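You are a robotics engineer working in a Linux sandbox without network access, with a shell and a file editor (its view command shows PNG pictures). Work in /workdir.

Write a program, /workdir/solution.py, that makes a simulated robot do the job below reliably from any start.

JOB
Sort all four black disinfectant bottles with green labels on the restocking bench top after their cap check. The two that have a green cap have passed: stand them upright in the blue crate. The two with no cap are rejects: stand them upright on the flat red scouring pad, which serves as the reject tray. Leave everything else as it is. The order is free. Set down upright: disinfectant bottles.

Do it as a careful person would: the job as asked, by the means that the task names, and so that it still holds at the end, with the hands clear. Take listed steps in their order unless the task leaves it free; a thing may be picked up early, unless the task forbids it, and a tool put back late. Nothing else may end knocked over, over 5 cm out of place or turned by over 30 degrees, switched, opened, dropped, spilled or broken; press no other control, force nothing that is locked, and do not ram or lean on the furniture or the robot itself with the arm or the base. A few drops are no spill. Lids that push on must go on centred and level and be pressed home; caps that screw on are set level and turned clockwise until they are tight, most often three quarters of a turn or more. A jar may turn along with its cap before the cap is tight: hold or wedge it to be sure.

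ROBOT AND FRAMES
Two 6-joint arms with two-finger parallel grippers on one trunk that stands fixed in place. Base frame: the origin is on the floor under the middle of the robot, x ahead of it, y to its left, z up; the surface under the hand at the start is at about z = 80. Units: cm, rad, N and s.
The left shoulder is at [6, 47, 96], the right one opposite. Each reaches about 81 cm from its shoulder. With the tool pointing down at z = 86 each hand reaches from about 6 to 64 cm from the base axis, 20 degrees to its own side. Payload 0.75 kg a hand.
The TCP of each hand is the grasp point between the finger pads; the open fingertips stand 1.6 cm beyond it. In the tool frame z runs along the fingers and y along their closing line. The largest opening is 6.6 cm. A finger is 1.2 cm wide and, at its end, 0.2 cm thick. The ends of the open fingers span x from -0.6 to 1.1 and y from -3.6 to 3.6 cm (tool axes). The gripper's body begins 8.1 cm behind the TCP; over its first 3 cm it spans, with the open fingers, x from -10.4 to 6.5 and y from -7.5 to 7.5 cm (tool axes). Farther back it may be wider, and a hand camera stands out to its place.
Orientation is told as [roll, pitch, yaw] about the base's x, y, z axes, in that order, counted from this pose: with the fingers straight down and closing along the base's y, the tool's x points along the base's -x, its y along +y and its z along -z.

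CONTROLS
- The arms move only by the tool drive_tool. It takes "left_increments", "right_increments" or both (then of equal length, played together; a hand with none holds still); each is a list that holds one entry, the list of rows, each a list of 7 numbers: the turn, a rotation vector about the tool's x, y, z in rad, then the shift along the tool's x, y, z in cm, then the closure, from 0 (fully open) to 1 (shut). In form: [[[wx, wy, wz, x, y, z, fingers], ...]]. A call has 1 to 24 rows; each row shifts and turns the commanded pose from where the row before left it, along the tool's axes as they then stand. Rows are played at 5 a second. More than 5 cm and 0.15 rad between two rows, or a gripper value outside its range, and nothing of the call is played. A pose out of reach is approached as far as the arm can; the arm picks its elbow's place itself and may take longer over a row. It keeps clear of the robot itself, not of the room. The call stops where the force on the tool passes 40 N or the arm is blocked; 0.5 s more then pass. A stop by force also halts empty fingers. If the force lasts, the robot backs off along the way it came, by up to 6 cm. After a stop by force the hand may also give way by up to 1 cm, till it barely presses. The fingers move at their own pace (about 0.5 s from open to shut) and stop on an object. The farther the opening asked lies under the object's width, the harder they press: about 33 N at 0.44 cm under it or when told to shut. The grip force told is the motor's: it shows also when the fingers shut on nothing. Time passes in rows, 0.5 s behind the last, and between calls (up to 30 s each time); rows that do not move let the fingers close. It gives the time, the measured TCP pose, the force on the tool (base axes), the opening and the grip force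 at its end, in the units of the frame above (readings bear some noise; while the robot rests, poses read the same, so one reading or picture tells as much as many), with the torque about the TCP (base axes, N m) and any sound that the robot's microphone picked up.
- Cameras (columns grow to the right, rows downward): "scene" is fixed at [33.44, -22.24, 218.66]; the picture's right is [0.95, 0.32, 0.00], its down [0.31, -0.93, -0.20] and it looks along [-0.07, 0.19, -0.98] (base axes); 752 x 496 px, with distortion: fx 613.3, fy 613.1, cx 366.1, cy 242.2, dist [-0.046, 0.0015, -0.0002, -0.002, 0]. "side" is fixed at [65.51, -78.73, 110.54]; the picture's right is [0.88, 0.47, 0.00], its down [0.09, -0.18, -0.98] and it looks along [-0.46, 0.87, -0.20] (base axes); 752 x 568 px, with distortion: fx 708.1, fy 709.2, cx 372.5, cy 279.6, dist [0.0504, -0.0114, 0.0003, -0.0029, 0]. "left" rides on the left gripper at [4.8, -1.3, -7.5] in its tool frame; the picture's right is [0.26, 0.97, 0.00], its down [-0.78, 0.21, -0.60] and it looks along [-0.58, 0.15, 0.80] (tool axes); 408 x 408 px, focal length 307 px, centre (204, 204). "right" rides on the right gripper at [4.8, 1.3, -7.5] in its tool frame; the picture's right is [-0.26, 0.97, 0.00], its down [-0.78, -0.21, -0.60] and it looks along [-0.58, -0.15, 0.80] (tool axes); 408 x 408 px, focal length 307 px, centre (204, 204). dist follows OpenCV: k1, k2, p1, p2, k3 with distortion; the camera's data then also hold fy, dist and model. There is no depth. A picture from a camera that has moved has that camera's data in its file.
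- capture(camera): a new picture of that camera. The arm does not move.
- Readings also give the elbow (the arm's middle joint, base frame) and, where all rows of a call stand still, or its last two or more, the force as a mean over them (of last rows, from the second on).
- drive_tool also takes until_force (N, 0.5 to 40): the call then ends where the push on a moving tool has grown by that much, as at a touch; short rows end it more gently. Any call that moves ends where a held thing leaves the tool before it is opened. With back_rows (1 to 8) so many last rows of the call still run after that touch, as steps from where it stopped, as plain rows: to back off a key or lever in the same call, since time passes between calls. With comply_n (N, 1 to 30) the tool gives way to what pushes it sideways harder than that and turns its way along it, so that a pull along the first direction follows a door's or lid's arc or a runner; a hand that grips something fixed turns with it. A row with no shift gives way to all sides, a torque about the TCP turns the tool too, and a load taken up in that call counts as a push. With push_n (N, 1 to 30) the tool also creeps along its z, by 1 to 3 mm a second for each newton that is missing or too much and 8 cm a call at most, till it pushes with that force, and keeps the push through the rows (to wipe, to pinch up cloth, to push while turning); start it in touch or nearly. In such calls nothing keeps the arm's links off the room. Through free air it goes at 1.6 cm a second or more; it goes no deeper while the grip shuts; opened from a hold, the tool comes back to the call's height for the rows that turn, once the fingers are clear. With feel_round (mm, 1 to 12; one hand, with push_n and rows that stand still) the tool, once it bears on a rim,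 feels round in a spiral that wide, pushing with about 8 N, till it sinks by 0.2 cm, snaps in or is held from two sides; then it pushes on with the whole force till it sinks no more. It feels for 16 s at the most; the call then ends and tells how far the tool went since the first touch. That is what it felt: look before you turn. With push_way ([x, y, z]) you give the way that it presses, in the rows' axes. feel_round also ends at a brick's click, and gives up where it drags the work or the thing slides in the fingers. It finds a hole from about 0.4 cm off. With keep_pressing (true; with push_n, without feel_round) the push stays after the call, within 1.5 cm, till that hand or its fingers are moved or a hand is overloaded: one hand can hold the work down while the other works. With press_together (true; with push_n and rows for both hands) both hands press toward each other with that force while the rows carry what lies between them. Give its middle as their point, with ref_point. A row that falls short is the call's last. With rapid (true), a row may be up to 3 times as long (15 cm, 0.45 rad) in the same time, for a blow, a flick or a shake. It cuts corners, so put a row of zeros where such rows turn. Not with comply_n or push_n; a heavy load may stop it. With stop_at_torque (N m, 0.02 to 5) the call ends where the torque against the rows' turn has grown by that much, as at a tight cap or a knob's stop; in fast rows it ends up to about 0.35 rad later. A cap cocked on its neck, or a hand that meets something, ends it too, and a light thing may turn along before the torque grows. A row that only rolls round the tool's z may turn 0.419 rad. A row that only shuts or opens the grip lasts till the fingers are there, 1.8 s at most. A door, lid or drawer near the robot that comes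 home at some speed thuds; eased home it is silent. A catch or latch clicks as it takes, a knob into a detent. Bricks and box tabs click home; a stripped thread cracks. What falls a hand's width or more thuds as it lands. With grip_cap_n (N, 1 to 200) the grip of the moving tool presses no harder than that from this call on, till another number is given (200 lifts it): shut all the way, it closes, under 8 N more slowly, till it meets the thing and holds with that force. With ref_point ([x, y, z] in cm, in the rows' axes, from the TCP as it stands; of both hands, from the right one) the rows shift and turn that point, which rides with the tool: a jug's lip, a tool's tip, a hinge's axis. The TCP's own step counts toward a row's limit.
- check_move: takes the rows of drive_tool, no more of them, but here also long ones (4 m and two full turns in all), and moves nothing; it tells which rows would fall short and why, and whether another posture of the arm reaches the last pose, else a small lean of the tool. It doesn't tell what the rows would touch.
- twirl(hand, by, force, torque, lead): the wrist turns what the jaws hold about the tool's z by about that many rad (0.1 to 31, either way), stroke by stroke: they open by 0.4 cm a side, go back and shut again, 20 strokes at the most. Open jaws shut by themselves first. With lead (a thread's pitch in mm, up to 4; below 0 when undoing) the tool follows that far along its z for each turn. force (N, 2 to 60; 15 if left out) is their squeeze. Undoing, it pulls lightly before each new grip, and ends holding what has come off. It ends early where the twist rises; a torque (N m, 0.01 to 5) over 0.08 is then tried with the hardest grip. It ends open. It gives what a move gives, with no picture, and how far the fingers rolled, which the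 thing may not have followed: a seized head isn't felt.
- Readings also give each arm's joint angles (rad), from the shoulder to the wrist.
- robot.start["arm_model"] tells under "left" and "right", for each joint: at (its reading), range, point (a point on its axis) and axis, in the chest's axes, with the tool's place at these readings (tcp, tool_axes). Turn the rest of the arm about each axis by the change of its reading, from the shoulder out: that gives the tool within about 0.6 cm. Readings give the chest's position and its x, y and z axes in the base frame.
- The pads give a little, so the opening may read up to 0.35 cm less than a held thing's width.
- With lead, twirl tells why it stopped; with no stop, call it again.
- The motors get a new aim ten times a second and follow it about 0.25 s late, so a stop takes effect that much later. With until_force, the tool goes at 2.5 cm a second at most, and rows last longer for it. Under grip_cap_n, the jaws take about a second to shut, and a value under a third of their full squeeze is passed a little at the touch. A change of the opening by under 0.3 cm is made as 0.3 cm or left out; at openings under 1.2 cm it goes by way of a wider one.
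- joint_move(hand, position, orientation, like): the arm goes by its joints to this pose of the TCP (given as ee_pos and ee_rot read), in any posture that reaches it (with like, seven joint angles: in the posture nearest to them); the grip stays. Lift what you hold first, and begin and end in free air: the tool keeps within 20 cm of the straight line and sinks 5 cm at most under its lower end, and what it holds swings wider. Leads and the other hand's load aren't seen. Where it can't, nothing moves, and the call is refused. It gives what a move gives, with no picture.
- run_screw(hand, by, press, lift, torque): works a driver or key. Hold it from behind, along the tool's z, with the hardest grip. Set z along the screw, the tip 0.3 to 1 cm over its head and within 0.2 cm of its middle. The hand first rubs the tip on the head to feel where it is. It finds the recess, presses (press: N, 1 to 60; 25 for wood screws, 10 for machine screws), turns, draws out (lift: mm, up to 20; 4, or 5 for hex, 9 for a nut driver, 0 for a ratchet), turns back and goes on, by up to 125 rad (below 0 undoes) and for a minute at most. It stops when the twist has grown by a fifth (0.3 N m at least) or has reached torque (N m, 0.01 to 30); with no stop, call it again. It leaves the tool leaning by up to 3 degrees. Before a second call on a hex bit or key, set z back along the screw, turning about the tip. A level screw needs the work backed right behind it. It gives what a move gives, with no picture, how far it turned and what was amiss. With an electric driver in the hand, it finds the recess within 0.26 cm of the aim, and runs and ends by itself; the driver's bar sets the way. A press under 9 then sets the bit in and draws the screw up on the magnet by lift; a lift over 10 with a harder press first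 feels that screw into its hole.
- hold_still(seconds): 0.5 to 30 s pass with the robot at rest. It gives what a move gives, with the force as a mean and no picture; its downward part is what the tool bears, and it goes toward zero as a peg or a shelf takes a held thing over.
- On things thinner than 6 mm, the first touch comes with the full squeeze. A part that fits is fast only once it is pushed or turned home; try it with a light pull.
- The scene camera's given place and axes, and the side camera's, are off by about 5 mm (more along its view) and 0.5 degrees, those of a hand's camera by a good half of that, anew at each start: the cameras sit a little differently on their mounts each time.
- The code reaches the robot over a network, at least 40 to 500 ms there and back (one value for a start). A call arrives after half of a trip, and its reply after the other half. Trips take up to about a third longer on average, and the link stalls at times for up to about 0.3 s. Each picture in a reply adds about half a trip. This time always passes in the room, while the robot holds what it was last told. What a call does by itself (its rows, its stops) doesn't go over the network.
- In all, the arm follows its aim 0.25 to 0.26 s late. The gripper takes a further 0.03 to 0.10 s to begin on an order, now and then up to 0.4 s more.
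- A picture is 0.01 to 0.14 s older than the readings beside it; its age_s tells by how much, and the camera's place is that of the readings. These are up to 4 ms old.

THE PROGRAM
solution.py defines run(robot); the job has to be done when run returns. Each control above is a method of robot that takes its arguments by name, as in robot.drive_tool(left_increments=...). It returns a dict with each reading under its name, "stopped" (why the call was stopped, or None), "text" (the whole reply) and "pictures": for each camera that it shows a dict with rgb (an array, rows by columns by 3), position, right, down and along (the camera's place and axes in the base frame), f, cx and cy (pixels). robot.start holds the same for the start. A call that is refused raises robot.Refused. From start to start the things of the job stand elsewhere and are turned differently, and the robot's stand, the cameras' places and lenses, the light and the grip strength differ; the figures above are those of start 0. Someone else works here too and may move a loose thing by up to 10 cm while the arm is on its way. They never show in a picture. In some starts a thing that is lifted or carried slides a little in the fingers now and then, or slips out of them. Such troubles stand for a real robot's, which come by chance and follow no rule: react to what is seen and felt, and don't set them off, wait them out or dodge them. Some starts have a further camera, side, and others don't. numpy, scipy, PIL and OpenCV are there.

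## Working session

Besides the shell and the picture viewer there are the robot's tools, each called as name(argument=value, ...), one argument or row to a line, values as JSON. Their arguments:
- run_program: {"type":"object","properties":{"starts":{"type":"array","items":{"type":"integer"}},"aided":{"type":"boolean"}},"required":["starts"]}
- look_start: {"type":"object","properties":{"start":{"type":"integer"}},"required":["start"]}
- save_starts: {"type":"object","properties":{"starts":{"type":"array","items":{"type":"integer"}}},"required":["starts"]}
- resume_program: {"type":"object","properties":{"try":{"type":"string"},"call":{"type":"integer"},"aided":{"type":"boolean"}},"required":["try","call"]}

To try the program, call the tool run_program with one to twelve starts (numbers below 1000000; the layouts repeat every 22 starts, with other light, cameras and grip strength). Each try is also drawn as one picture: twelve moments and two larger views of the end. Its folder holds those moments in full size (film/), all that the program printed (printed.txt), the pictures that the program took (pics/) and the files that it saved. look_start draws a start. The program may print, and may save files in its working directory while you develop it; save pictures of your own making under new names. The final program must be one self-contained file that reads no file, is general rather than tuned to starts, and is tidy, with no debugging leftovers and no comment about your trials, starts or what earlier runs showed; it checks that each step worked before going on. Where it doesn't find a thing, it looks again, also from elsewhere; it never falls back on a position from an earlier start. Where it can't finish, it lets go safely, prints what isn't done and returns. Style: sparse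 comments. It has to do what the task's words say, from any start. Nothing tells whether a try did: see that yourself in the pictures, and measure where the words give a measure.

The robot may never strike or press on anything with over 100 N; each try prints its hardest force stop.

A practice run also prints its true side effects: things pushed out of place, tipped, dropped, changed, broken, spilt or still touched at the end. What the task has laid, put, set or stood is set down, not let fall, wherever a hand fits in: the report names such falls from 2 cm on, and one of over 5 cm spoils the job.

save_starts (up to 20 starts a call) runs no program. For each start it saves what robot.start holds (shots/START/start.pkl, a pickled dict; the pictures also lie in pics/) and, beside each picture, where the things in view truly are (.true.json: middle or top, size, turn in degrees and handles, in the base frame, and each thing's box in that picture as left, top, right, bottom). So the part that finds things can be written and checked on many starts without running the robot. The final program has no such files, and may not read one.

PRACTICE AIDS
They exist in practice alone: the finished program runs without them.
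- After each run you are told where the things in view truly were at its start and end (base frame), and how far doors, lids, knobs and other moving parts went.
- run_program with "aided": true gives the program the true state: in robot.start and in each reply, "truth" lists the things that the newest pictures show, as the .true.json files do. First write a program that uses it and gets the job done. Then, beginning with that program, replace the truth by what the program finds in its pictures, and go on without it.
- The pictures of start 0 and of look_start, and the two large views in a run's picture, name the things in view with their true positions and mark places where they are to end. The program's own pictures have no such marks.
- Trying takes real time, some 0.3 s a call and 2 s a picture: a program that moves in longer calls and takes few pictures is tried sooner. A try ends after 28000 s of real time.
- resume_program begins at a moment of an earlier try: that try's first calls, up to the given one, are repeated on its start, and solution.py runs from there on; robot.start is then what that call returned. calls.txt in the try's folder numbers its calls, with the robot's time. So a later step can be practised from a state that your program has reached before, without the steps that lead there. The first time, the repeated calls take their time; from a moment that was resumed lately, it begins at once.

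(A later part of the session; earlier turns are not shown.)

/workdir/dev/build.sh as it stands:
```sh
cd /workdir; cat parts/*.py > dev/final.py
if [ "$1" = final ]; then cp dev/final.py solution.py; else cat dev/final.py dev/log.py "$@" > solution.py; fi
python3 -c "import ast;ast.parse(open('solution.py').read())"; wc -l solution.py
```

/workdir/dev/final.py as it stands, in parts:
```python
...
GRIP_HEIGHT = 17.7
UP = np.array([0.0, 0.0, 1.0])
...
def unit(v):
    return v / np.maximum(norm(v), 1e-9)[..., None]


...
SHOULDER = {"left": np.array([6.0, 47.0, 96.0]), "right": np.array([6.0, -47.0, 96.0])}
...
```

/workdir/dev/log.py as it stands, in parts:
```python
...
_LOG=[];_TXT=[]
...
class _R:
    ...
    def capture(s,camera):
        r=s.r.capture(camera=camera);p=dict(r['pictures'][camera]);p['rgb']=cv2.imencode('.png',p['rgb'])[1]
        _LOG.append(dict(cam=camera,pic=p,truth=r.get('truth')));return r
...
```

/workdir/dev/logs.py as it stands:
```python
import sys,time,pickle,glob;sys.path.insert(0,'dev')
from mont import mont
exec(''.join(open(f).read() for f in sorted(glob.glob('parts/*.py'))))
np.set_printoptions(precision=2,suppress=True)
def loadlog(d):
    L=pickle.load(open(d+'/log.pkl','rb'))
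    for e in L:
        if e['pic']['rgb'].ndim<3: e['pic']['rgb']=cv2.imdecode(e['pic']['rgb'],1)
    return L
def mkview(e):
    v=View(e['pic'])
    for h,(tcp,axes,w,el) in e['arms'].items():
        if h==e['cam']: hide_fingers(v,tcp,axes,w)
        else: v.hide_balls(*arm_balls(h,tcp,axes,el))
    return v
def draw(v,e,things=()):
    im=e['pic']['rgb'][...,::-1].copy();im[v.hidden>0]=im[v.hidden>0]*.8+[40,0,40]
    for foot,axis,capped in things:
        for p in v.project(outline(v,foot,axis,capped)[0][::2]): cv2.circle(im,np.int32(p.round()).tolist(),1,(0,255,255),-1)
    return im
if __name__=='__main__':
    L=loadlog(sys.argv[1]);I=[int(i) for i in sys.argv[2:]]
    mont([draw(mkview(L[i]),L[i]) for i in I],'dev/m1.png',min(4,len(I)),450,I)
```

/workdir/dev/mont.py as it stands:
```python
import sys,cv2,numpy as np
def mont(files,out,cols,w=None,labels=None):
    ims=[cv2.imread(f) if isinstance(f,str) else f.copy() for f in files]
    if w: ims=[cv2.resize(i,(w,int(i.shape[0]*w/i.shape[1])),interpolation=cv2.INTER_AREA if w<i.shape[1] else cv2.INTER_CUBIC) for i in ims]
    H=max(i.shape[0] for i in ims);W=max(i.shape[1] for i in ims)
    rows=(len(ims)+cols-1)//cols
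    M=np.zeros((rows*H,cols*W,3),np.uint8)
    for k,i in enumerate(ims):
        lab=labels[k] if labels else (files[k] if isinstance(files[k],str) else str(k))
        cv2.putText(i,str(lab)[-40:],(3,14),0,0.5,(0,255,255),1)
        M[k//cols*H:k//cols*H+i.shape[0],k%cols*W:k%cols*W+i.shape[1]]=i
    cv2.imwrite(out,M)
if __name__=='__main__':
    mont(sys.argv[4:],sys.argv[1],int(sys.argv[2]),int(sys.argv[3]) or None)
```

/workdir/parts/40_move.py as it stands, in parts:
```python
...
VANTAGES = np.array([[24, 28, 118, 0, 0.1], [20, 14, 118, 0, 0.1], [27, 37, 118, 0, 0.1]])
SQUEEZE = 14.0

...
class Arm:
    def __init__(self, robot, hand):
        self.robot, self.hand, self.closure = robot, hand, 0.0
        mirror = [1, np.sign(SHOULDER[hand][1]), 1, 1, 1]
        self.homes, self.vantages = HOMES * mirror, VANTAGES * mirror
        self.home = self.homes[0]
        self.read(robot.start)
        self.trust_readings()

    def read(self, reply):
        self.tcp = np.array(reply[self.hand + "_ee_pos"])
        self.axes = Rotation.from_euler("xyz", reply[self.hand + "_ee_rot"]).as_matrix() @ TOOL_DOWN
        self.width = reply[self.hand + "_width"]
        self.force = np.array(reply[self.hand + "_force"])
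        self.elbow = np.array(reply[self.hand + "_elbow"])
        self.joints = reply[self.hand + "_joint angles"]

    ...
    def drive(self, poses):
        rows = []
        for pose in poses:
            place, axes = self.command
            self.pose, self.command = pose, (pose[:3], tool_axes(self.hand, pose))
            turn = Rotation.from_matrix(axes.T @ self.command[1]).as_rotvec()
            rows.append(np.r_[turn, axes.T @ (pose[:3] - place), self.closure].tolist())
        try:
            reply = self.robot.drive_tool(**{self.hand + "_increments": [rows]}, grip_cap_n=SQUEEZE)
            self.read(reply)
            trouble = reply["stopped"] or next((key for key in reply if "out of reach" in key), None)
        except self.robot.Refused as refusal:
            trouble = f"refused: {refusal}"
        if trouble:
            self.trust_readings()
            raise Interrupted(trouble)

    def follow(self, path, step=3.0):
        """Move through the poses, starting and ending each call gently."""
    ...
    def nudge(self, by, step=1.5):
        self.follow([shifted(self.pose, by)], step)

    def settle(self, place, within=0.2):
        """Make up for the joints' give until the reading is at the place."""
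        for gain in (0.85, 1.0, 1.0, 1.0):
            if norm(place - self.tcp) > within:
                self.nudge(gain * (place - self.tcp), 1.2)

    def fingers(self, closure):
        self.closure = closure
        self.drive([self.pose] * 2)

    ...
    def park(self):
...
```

run_program(
  starts=[104,105,106,107],
)

```text
start 104: the program ran to its end; ended at 253 s after 166 calls; force stops 0; side effects: none; picture: runs/015_start104/film.png
truly, at the start (base frame, cm): pine disinfectant bottle middle [44.0, 5.4, 89.3], turned 13.0 degrees; crate top [59.2, 29.9, 81.2], turned 157.0 degrees; pine disinfectant bottle middle [29.2, -9.5, 89.3], turned 176.0 degrees; pine disinfectant bottle middle [38.0, -14.3, 89.3], turned 57.0 degrees; scouring pad middle [54.7, -7.2, 80.5], turned 9.0 degrees; pine disinfectant bottle middle [40.0, -27.9, 89.3], turned 16.0 degrees; pine disinfectant cap middle [29.2, -9.5, 97.9], turned 176.0 degrees; pine disinfectant cap middle [44.0, 5.4, 97.9], turned 13.0 degrees; plastic crate middle [59.2, 29.9, 86.0], turned 157.0 degrees
truly, at the end (base frame, cm): pine disinfectant bottle middle [54.1, 32.9, 90.5], turned 42.0 degrees; crate top [59.2, 29.9, 81.2], turned 157.0 degrees; pine disinfectant bottle middle [61.7, 24.9, 90.5], turned -137.0 degrees; pine disinfectant bottle middle [50.9, -9.0, 90.1], turned 45.0 degrees; scouring pad middle [54.8, -7.1, 80.4], turned 9.0 degrees; pine disinfectant bottle middle [58.4, -6.1, 90.1], turned 37.0 degrees; bathroom cleaner cap middle [55.0, -60.0, 104.0], turned -95.0 degrees; pine disinfectant cap middle [54.1, 32.9, 99.1], turned 42.0 degrees; bathroom cleaner bottle middle [55.0, -60.0, 92.1], turned -95.0 degrees; toilet cleaner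 cap middle [56.4, -72.2, 101.1], turned -85.0 degrees; pine disinfectant cap middle [61.7, 24.9, 99.1], turned -137.0 degrees
truly, parts that move: print key slides from 0 (shut) to 4 (open) mm: -0 at the start, -0 to -0 on the way, -0 at the end; kitchen scale tare button slides from 0 (shut) to 2 (open) mm: -0 at the start, -0 to -0 on the way, -0 at the end; clear key slides from 0 (shut) to 4 (open) mm: -0 at the start, -0 to -0 on the way, -0 at the end; checker power switch turns from 8 (shut) to -8 (open) degrees: -8 at the start, -8 to -8 on the way, -8 at the end; floor soap pump slides from 0 (shut) to 30 (open) mm: -0 at the start, -0 to -0 on the way, -0 at the end
Done: the capped bottles stand in the crate and the open ones on the pad.

start 105: the program ran to its end; ended at 373 s after 228 calls; force stops 0; side effects: pine tipped; pine is still touched; pine/cap is still touched; pine was dropped, not set down; picture: runs/015_start105/film.png
truly, at the start (base frame, cm): pine disinfectant bottle middle [34.3, 30.0, 89.3], turned 170.0 degrees; crate top [54.6, 22.0, 81.2], turned -90.0 degrees; pine disinfectant bottle middle [32.6, 5.0, 89.3], turned 63.0 degrees; pine disinfectant bottle middle [35.4, -14.8, 89.3], turned -61.0 degrees; scouring pad middle [59.5, -17.3, 80.5], turned 124.0 degrees; pine disinfectant bottle middle [39.0, -27.9, 89.3], turned -2.0 degrees; pine disinfectant cap middle [32.6, 5.0, 97.9], turned 63.0 degrees; pine disinfectant cap middle [34.3, 30.0, 97.9], turned 170.0 degrees; plastic crate middle [54.6, 22.0, 86.0], turned -90.0 degrees
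truly, at the end (base frame, cm): pine disinfectant bottle middle [54.9, 26.7, 90.5], turned 178.0 degrees; crate top [54.6, 22.0, 81.2], turned -90.0 degrees; pine disinfectant bottle middle [24.0, 15.6, 84.1], turned 116.0 degrees; pine disinfectant bottle middle [56.8, -14.8, 90.0], turned -76.0 degrees; scouring pad middle [59.5, -17.3, 80.4], turned 124.0 degrees; pine disinfectant bottle middle [61.8, -20.6, 90.0], turned -7.0 degrees; bathroom cleaner cap middle [60.0, -60.0, 104.0], turned -95.0 degrees; pine disinfectant cap middle [54.9, 26.7, 99.1], turned 178.0 degrees; pine disinfectant cap middle [15.5, 16.4, 85.2], turned 116.0 degrees; bathroom cleaner bottle middle [60.0, -60.0, 92.1], turned -95.0 degrees
truly, parts that move: kitchen scale tare button slides from 0 (shut) to 2 (open) mm: -0 at the start, -0 to -0 on the way, -0 at the end; print key slides from 0 (shut) to 4 (open) mm: -0 at the start, -0 to -0 on the way, -0 at the end; clear key slides from 0 (shut) to 4 (open) mm: -0 at the start, -0 to -0 on the way, -0 at the end; checker power switch turns from 8 (shut) to -8 (open) degrees: -8 at the start, -8 to -8 on the way, -8 at the end; floor soap pump slides from 0 (shut) to 30 (open) mm: -0 at the start, -0 to -0 on the way, -0 at the end
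Looking again: stopped in row 8 (left hand): the held thing left the tool; the commanded pose is now the measured one
Not done: could not find a capped bottle.

start 106: the program ran to its end; ended at 228 s after 153 calls; force stops 0; side effects: none; picture: runs/015_start106/film.png
truly, at the start (base frame, cm): pine disinfectant bottle middle [32.8, 6.4, 89.3], turned 119.0 degrees; crate top [63.4, 24.8, 81.2], turned 21.0 degrees; pine disinfectant bottle middle [35.7, -12.1, 89.3], turned -70.0 degrees; pine disinfectant bottle middle [49.0, -17.2, 89.3], turned -88.0 degrees; scouring pad middle [69.0, -25.7, 80.5], turned -11.0 degrees; pine disinfectant bottle middle [40.2, -32.9, 89.3], turned 122.0 degrees; pine disinfectant cap middle [32.8, 6.4, 97.9], turned 119.0 degrees; pine disinfectant cap middle [35.7, -12.1, 97.9], turned -70.0 degrees
truly, at the end (base frame, cm): pine disinfectant bottle middle [53.9, 26.8, 90.5], turned 152.0 degrees; crate top [63.4, 24.8, 81.2], turned 21.0 degrees; pine disinfectant bottle middle [69.1, 27.2, 90.5], turned -22.0 degrees; pine disinfectant bottle middle [72.5, -28.0, 90.1], turned -102.0 degrees; scouring pad middle [69.1, -25.7, 80.4], turned -11.0 degrees; pine disinfectant bottle middle [64.9, -26.6, 90.1], turned 123.0 degrees; pine disinfectant cap middle [53.9, 26.8, 99.1], turned 152.0 degrees; bathroom cleaner cap middle [60.0, -65.0, 104.0], turned -95.0 degrees
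truly, parts that move: kitchen scale tare button slides from 0 (shut) to 2 (open) mm: -0 at the start, -0 to -0 on the way, -0 at the end; print key slides from 0 (shut) to 4 (open) mm: -0 at the start, -0 to -0 on the way, -0 at the end; clear key slides from 0 (shut) to 4 (open) mm: -0 at the start, -0 to -0 on the way, -0 at the end; checker power switch turns from 8 (shut) to -8 (open) degrees: -8 at the start, -8 to -8 on the way, -8 at the end; floor soap pump slides from 0 (shut) to 30 (open) mm: -0 at the start, -0 to -0 on the way, -0 at the end; label printer lid turns from 0 (shut) to 105 (open) degrees: -0 at the start, -0 to -0 on the way, -0 at the end; checker wall switch turns from 8 (shut) to -8 (open) degrees: -8 at the start, -8 to -8 on the way, -8 at the end
Done: the capped bottles stand in the crate and the open ones on the pad.

start 107: the program ran to its end; ended at 259 s after 163 calls; force stops 0; side effects: none; picture: runs/015_start107/film.png
truly, at the start (base frame, cm): pine disinfectant bottle middle [39.1, 26.3, 89.3], turned -159.0 degrees; crate top [62.0, 32.9, 81.2], turned -93.0 degrees; pine disinfectant bottle middle [43.4, 5.0, 89.3], turned -48.0 degrees; pine disinfectant bottle middle [41.8, -4.9, 89.3], turned 148.0 degrees; scouring pad middle [58.9, -17.6, 80.5], turned 136.0 degrees; pine disinfectant bottle middle [45.0, -24.3, 89.3], turned -83.0 degrees; pine disinfectant cap middle [43.4, 5.0, 97.9], turned -48.0 degrees; pine disinfectant cap middle [39.1, 26.3, 97.9], turned -159.0 degrees
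truly, at the end (base frame, cm): pine disinfectant bottle middle [56.9, 27.9, 90.5], turned -147.0 degrees; crate top [62.0, 32.9, 81.2], turned -93.0 degrees; pine disinfectant bottle middle [61.6, 38.1, 90.5], turned -8.0 degrees; pine disinfectant bottle middle [55.6, -15.3, 90.0], turned 137.0 degrees; scouring pad middle [59.0, -17.6, 80.4], turned 136.0 degrees; pine disinfectant bottle middle [60.3, -21.0, 90.0], turned -86.0 degrees; pine disinfectant cap middle [56.9, 27.9, 99.1], turned -147.0 degrees; pine disinfectant cap middle [61.6, 38.1, 99.1], turned -8.0 degrees; bathroom cleaner cap middle [65.0, -60.0, 104.0], turned -95.0 degrees
truly, parts that move: kitchen scale tare button slides from 0 (shut) to 2 (open) mm: -0 at the start, -0 to -0 on the way, -0 at the end; print key slides from 0 (shut) to 4 (open) mm: -0 at the start, -0 to -0 on the way, -0 at the end; clear key slides from 0 (shut) to 4 (open) mm: -0 at the start, -0 to -0 on the way, -0 at the end; checker power switch turns from 8 (shut) to -8 (open) degrees: -8 at the start, -8 to -8 on the way, -8 at the end
Looking again: stopped in row 9 (right hand): the held thing left the tool; the commanded pose is now the measured one
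Done: the capped bottles stand in the crate and the open ones on the pad.
```

```bash
cd /workdir && python3 dev/summ.py 'runs/015*'; for s in 105 107; do grep -B9 -A1 "left the tool" runs/015_start$s/trace.txt | cut -c1-190; done
```

```text
104 | r45 0.1,0.8 w2.6 d-0.5 | r25 -0.1,0.9 w2.6 d-0.1 | l15 -0.3,0.5 w3.5 d-0.4 | l30 -0.3,0.9 w3.5 d-0.2 [[3.82,0.8],[-3.84,-0.95]]
105 | r35 0.1,0.4 w2.7 d-0.4 | r30 -0.2,0.5 w2.9 d-0.3 | l15 0.5,2.1 w3.5 d0.3 | l15 -0.3,0.3 w3.5 !carry_to  the held thing left the to | l15 -0.3,0.4 w3.5 wk0.47 wk0.49 d0.1 [[3.64,1.3],[-3.34,0.37]]
106 | r50 0.2,0.2 w2.7 d-0.5 | r35 -0.0,0.6 w2.7 d-0.3 | l15 -0.4,0.7 w3.5 d-0.1 | l45 -0.2,0.6 w3.5 d-0.3 [[-4.14,1.48],[4.01,1.11]]
107 | r30 0.0,0.5 w2.7 d-0.3 | r25 !carry_to  the held thing left the to | r25 -0.2,0.3 w2.9 d-0.1 | l20 -0.1,0.5 w3.4 d0.3 | l20 -0.3,0.3 w3.4 d0.2 [[4.03,0.42],[-2.45,1.27]]
move left [32.88  3.81 97.7   0.    0.26] [54.66 26.76 98.9   0.    0.26]
  sight 29 [32.99  3.52 97.64] moved [ 0.1  -0.3  -0.06] tool [-2.78 -0.11  8.18] axis [-2.9  0.5] w 6.6
  glance C[34.2 29.6 80. ] o[ 56.  -15.3  80.9] o[ 60.8 -20.3  80.9] pad[ 59.22 -17.46   2.18] crate[54.15 21.42  1.55]
  sight 31 [32.81  3.77 97.9 ] moved [-0.17  0.25  0.26] tool [-0.77 -0.14  3.79] axis [-3.4  0.6] w 6.6
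  sight 32 [32.77  3.77 97.76] moved [-0.04  0.   -0.14] tool [-0.33  0.04  0.66] axis [-3.2  0.3] w 6.6
  tie [32.71  4.07 80.  ] [ 0.06 -0.3 ]
  sight 33 [ 32.7    3.86 102.55] moved [-0.02  0.07  0.23] tool [-0.33  0.02  0.34] axis [-3.3 -0.6] w 3.5
  carried [ 32.74   3.75 102.2 ] neck [ 32.7    3.86 102.55] F [-10.3  17.5 -10.9]
  glance C[34.2 29.6 80. ] o[ 56.  -15.3  80.9] o[ 60.8 -20.3  80.9] pad[ 59.22 -17.46   2.18] crate[54.15 21.42  1.55]
  !! carry_to stopped in row 8 (left hand): the held thing left the tool; the commanded pose is now the measured one
survey C[34.2 29.6 80. ] o[ 56.  -15.2  80.9] o[ 60.8 -20.3  80.9] pad[ 59.22 -17.46   2.17] crate[54.15 21.2   1.55] local [array([3.66, 1.29]), array([-3.34,  0.36])]
  sight 9 [ 60.34 -20.6   98.29] moved [-0.6   0.38  0.76] tool [-0.06  0.57 -0.27] axis [-0.2  3.5] w 6.59
  tie [ 59.19 -21.31  80.9 ] [1.15 0.71]
survey C[42.7  4.8 80. ] C[38.6 26.  80. ] o[41.2 -4.6 80. ] o[ 59.2 -21.3  80.9] pad[ 57.93 -18.16   2.35] crate[61.13 32.78  1.51] local [array([-3.13,  1.28])]
move right [42.08 -4.06 97.7  -0.35  0.44] [ 55.09 -15.58  98.6   -0.35   0.44]
  sight 11 [42.47 -4.87 97.39] moved [ 0.39 -0.82 -0.31] tool [-2.13 -1.01  9.24] axis [-1.5  1.8] w 6.59
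  glance C[42.7  4.8 80. ] C[38.6 26.  80. ] o[ 59.2 -21.3  80.9] pad[ 57.93 -18.16   2.35] crate[61.13 32.78  1.51]
  sight 13 [42.24 -4.79 97.43] moved [-0.24  0.08  0.04] tool [-0.74  0.15  4.44] axis [-1.5  1.8] w 6.59
  sight 14 [42.02 -4.65 97.51] moved [-0.21  0.14  0.08] tool [-0.24  0.35  0.4 ] axis [-2.5  2.1] w 6.59
  tie [41.18 -4.65 80.  ] [ 0.84 -0.  ]
  !! carry_to stopped in row 9 (right hand): the held thing left the tool; the commanded pose is now the measured one
survey C[42.6  4.8 80. ] C[38.6 26.  80. ] o[ 59.2 -21.3  80.9] o[41.2 -5.1 80. ] pad[ 57.93 -18.16   2.35] crate[61.12 32.79  1.51] local [array([-3.14,  1.24])]
```

View /workdir/runs/015_start105/film.png

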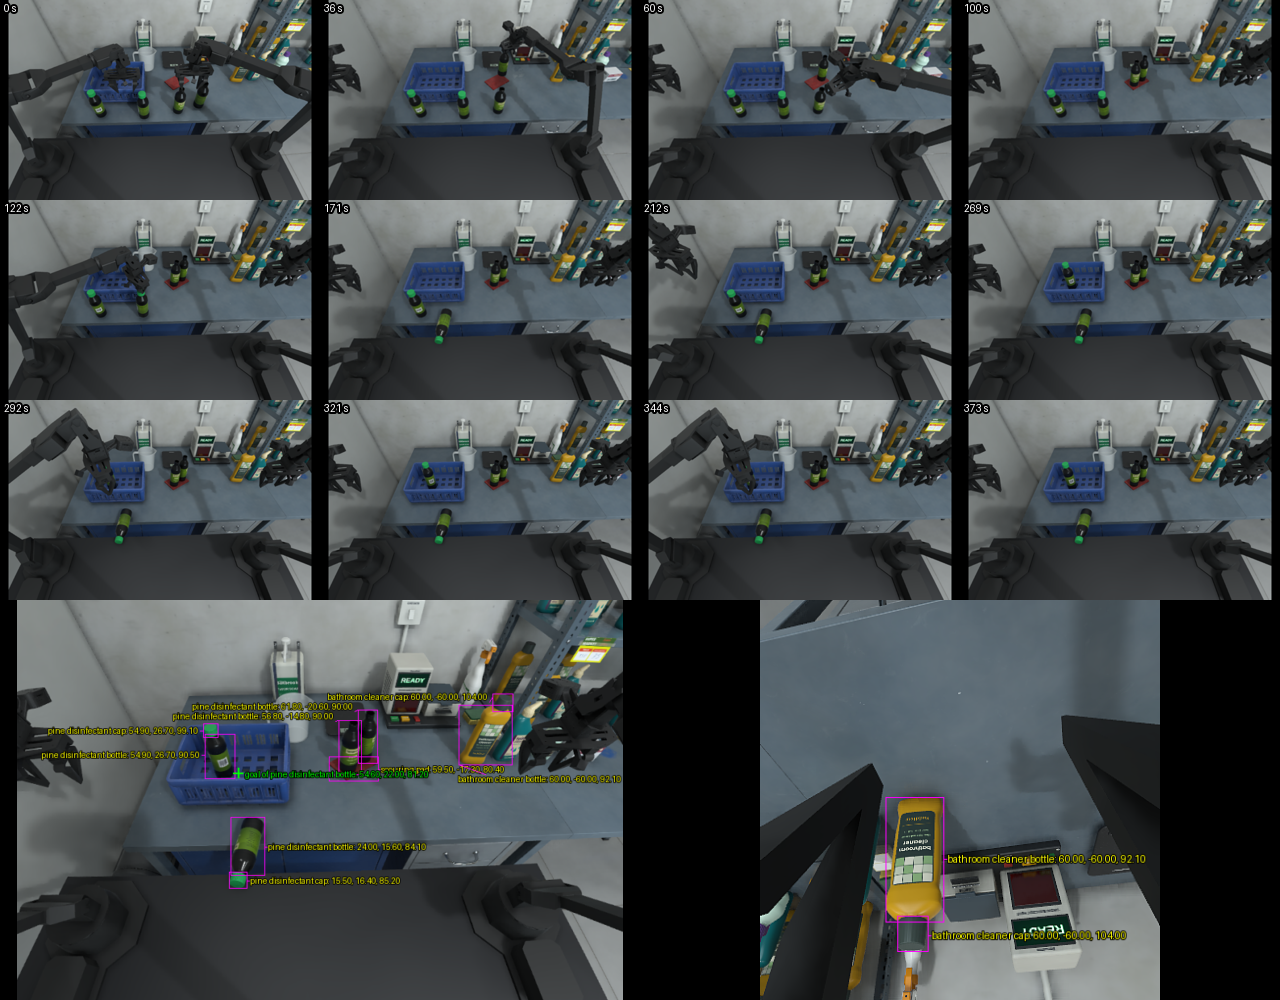

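```bash
cd /workdir && awk '$2>160 && $2<200' runs/015_start105/calls.txt | tr '\n' ';'; python3 - <<'E'
p='parts/40_move.py';s=open(p).read()
s=s.replace("grip_cap_n=SQUEEZE","grip_cap_n=self.squeeze").replace("SQUEEZE = 14.0","FIRM, LOOSE = 200, 9")
s=s.replace("self.robot, self.hand, self.closure = robot, hand, 0.0","self.robot, self.hand, self.closure, self.squeeze = robot, hand, 0.0, FIRM")
s=s.replace('''    def fingers(self, closure):
        self.closure = closure
''','''    def fingers(self, closure, squeeze=FIRM):
        self.closure, self.squeeze = closure, squeeze
''')
open(p,'w').write(s)
E
cat > dev/exp2.py <<'E'

def _run(robot):
    arms = {hand: Arm(robot, hand) for hand in SHOULDER}
    arm=arms['left'];arm.park()
    def snap(tag):
        r=robot.r.capture(camera='scene')
        print(tag,arm.tcp,arm.width,arm.force,[(t['centre'],t['tilt']) for t in r.get('truth',[]) if 'pine' in str(t) and t['centre'][0]<50 and t['centre'][1]<25])
        cv2.imwrite(f'z_{tag}.png',robot.capture(camera='left')['pictures']['left']['rgb'][...,::-1])
        _LOG[-1].update(arms={a.hand:(a.tcp,a.axes,a.width,a.elbow) for a in arms.values()})
    neck=np.array([15.7,16.4,85.2]);ax=unit(np.array([-8.5,.8,1.1]));foot=neck-GRIP_HEIGHT*ax
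    def P(p):
        a=p-SHOULDER['left'];return np.r_[p,np.arctan2(-ax[1],-ax[0])-np.arctan2(a[1],a[0]),.26]
    arm.follow([P(neck+22*UP),P(neck+9*UP)]);snap('a')
    arm.follow([P(neck+4*UP)]);arm.settle(neck+4*UP);snap('b')
    arm.settle(neck-arm.axes@[-.2,0,.3]);snap('c')
    arm.fingers(1.0,LOOSE);snap('d')
    d=arm.pose[:3]-neck
    h=unit(ax*[1,1,0])
    for k,E in enumerate(([15,30],[45,60],[70,80],[90])):
        arm.follow([P(d+foot*[1,1,0]+80*UP+GRIP_HEIGHT*(np.cos(e)*h+np.sin(e)*UP)+3*(np.cos(e)*UP-np.sin(e)*h)) for e in np.radians(E)],1.5);snap(f'e{k}')
    arm.nudge(3*UP);snap('f')
E
sh dev/build.sh dev/exp2.py
```

```text
112 161.7 s drive_tool;113 161.8 s capture;114 162.1 s capture;115 165.9 s drive_tool;116 170.0 s drive_tool;117 170.8 s joint_move;118 170.9 s capture;119 176.0 s drive_tool;120 176.1 s capture;121 176.3 s capture;122 180.0 s drive_tool;123 184.4 s drive_tool;124 184.5 s capture;125 184.7 s capture;126 188.4 s drive_tool;127 193.4 s drive_tool;128 193.5 s capture;129 193.7 s capture;130 198.2 s drive_tool;1182 solution.py
```

resume_program(
  try="015_start105",
  call=117,
  aided=true,
)

```text
start 105: the program ran to its end; ended at 199 s after 30 calls; force stops 0; side effects: pine/cap is still touched; picture: runs/016_start105/film.png
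truly, at the start (base frame, cm): pine disinfectant bottle middle [34.3, 30.0, 89.3], turned 170.0 degrees; crate top [54.6, 22.0, 81.2], turned -90.0 degrees; pine disinfectant bottle middle [32.6, 5.0, 89.3], turned 63.0 degrees; pine disinfectant bottle middle [35.4, -14.8, 89.3], turned -61.0 degrees; scouring pad middle [59.5, -17.3, 80.5], turned 124.0 degrees; pine disinfectant bottle middle [39.0, -27.9, 89.3], turned -2.0 degrees; pine disinfectant cap middle [32.6, 5.0, 97.9], turned 63.0 degrees; pine disinfectant cap middle [34.3, 30.0, 97.9], turned 170.0 degrees; plastic crate middle [54.6, 22.0, 86.0], turned -90.0 degrees
truly, at the end (base frame, cm): pine disinfectant bottle middle [34.3, 30.0, 89.3], turned 170.0 degrees; pine disinfectant bottle middle [36.4, 15.4, 90.8], turned 173.0 degrees; pine disinfectant bottle middle [56.8, -14.8, 90.0], turned -76.0 degrees; scouring pad middle [59.5, -17.3, 80.4], turned 124.0 degrees; pine disinfectant bottle middle [61.8, -20.6, 90.0], turned -7.0 degrees; pine disinfectant cap middle [36.5, 15.1, 99.5], turned 173.0 degrees; pine disinfectant cap middle [34.3, 30.0, 97.9], turned 170.0 degrees; plastic crate middle [54.6, 22.0, 86.0], turned -90.0 degrees; bathroom cleaner cap middle [60.0, -60.0, 104.0], turned -95.0 degrees; measuring jug middle [76.1, 4.9, 87.2], turned 90.0 degrees; bathroom cleaner bottle middle [60.0, -60.0, 92.1], turned -95.0 degrees
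truly, parts that move: kitchen scale tare button slides from 0 (shut) to 2 (open) mm: -0 at the start, -0 to -0 on the way, -0 at the end; print key slides from 0 (shut) to 4 (open) mm: -0 at the start, -0 to -0 on the way, -0 at the end; clear key slides from 0 (shut) to 4 (open) mm: -0 at the start, -0 to -0 on the way, -0 at the end; checker power switch turns from 8 (shut) to -8 (open) degrees: -8 at the start, -8 to -8 on the way, -8 at the end; floor soap pump slides from 0 (shut) to 30 (open) mm: -0 at the start, -0 to -0 on the way, -0 at the end
a [15.66 16.45 94.08] 6.6 [-0.3 -2.5  6.9] [([24.0, 15.6, 84.1], 83), ([15.4, 16.4, 85.2], 83)]
b [15.67 16.45 89.32] 6.6 [ 1.  -1.6  5.7] [([24.0, 15.6, 84.1], 83), ([15.4, 16.4, 85.2], 83)]
c [15.42 16.34 85.58] 6.6 [ 1.4 -2.5  6.1] [([24.0, 15.6, 84.1], 83), ([15.4, 16.4, 85.2], 83)]
d [15.33 16.43 85.34] 3.47 [ 0.2 -3.4  3.6] [([24.0, 15.9, 84.1], 83), ([15.5, 17.1, 85.2], 83)]
e0 [18.82 16.51 90.29] 3.44 [  0.1   0.4 -11.5] [([26.7, 16.4, 86.6], 65), ([18.9, 17.1, 90.2], 65)]
e1 [26.39 15.64 96.44] 3.41 [-5.2 12.1 -7. ] [([31.4, 15.8, 89.2], 32), ([26.8, 16.2, 96.5], 32)]
e2 [32.58 14.88 97.94] 3.41 [-8.9 10.7 -1.6] [([34.9, 15.4, 89.6], 11), ([33.3, 15.3, 98.1], 11)]
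e3 [35.75 14.71 97.82] 3.38 [-9.1 11.8  0.3] [([36.6, 15.3, 89.3], 1), ([36.6, 15.2, 98.0], 1)]
f [35.68 14.66 99.35] 3.38 [ -8.    9.7 -10. ] [([36.4, 15.4, 90.8], 2), ([36.5, 15.1, 99.5], 2)]
```

```bash
cd /workdir && python3 dev/logs.py runs/016_start105 0 1 2 3 4 5 7 8
```

```text
(no output)
```

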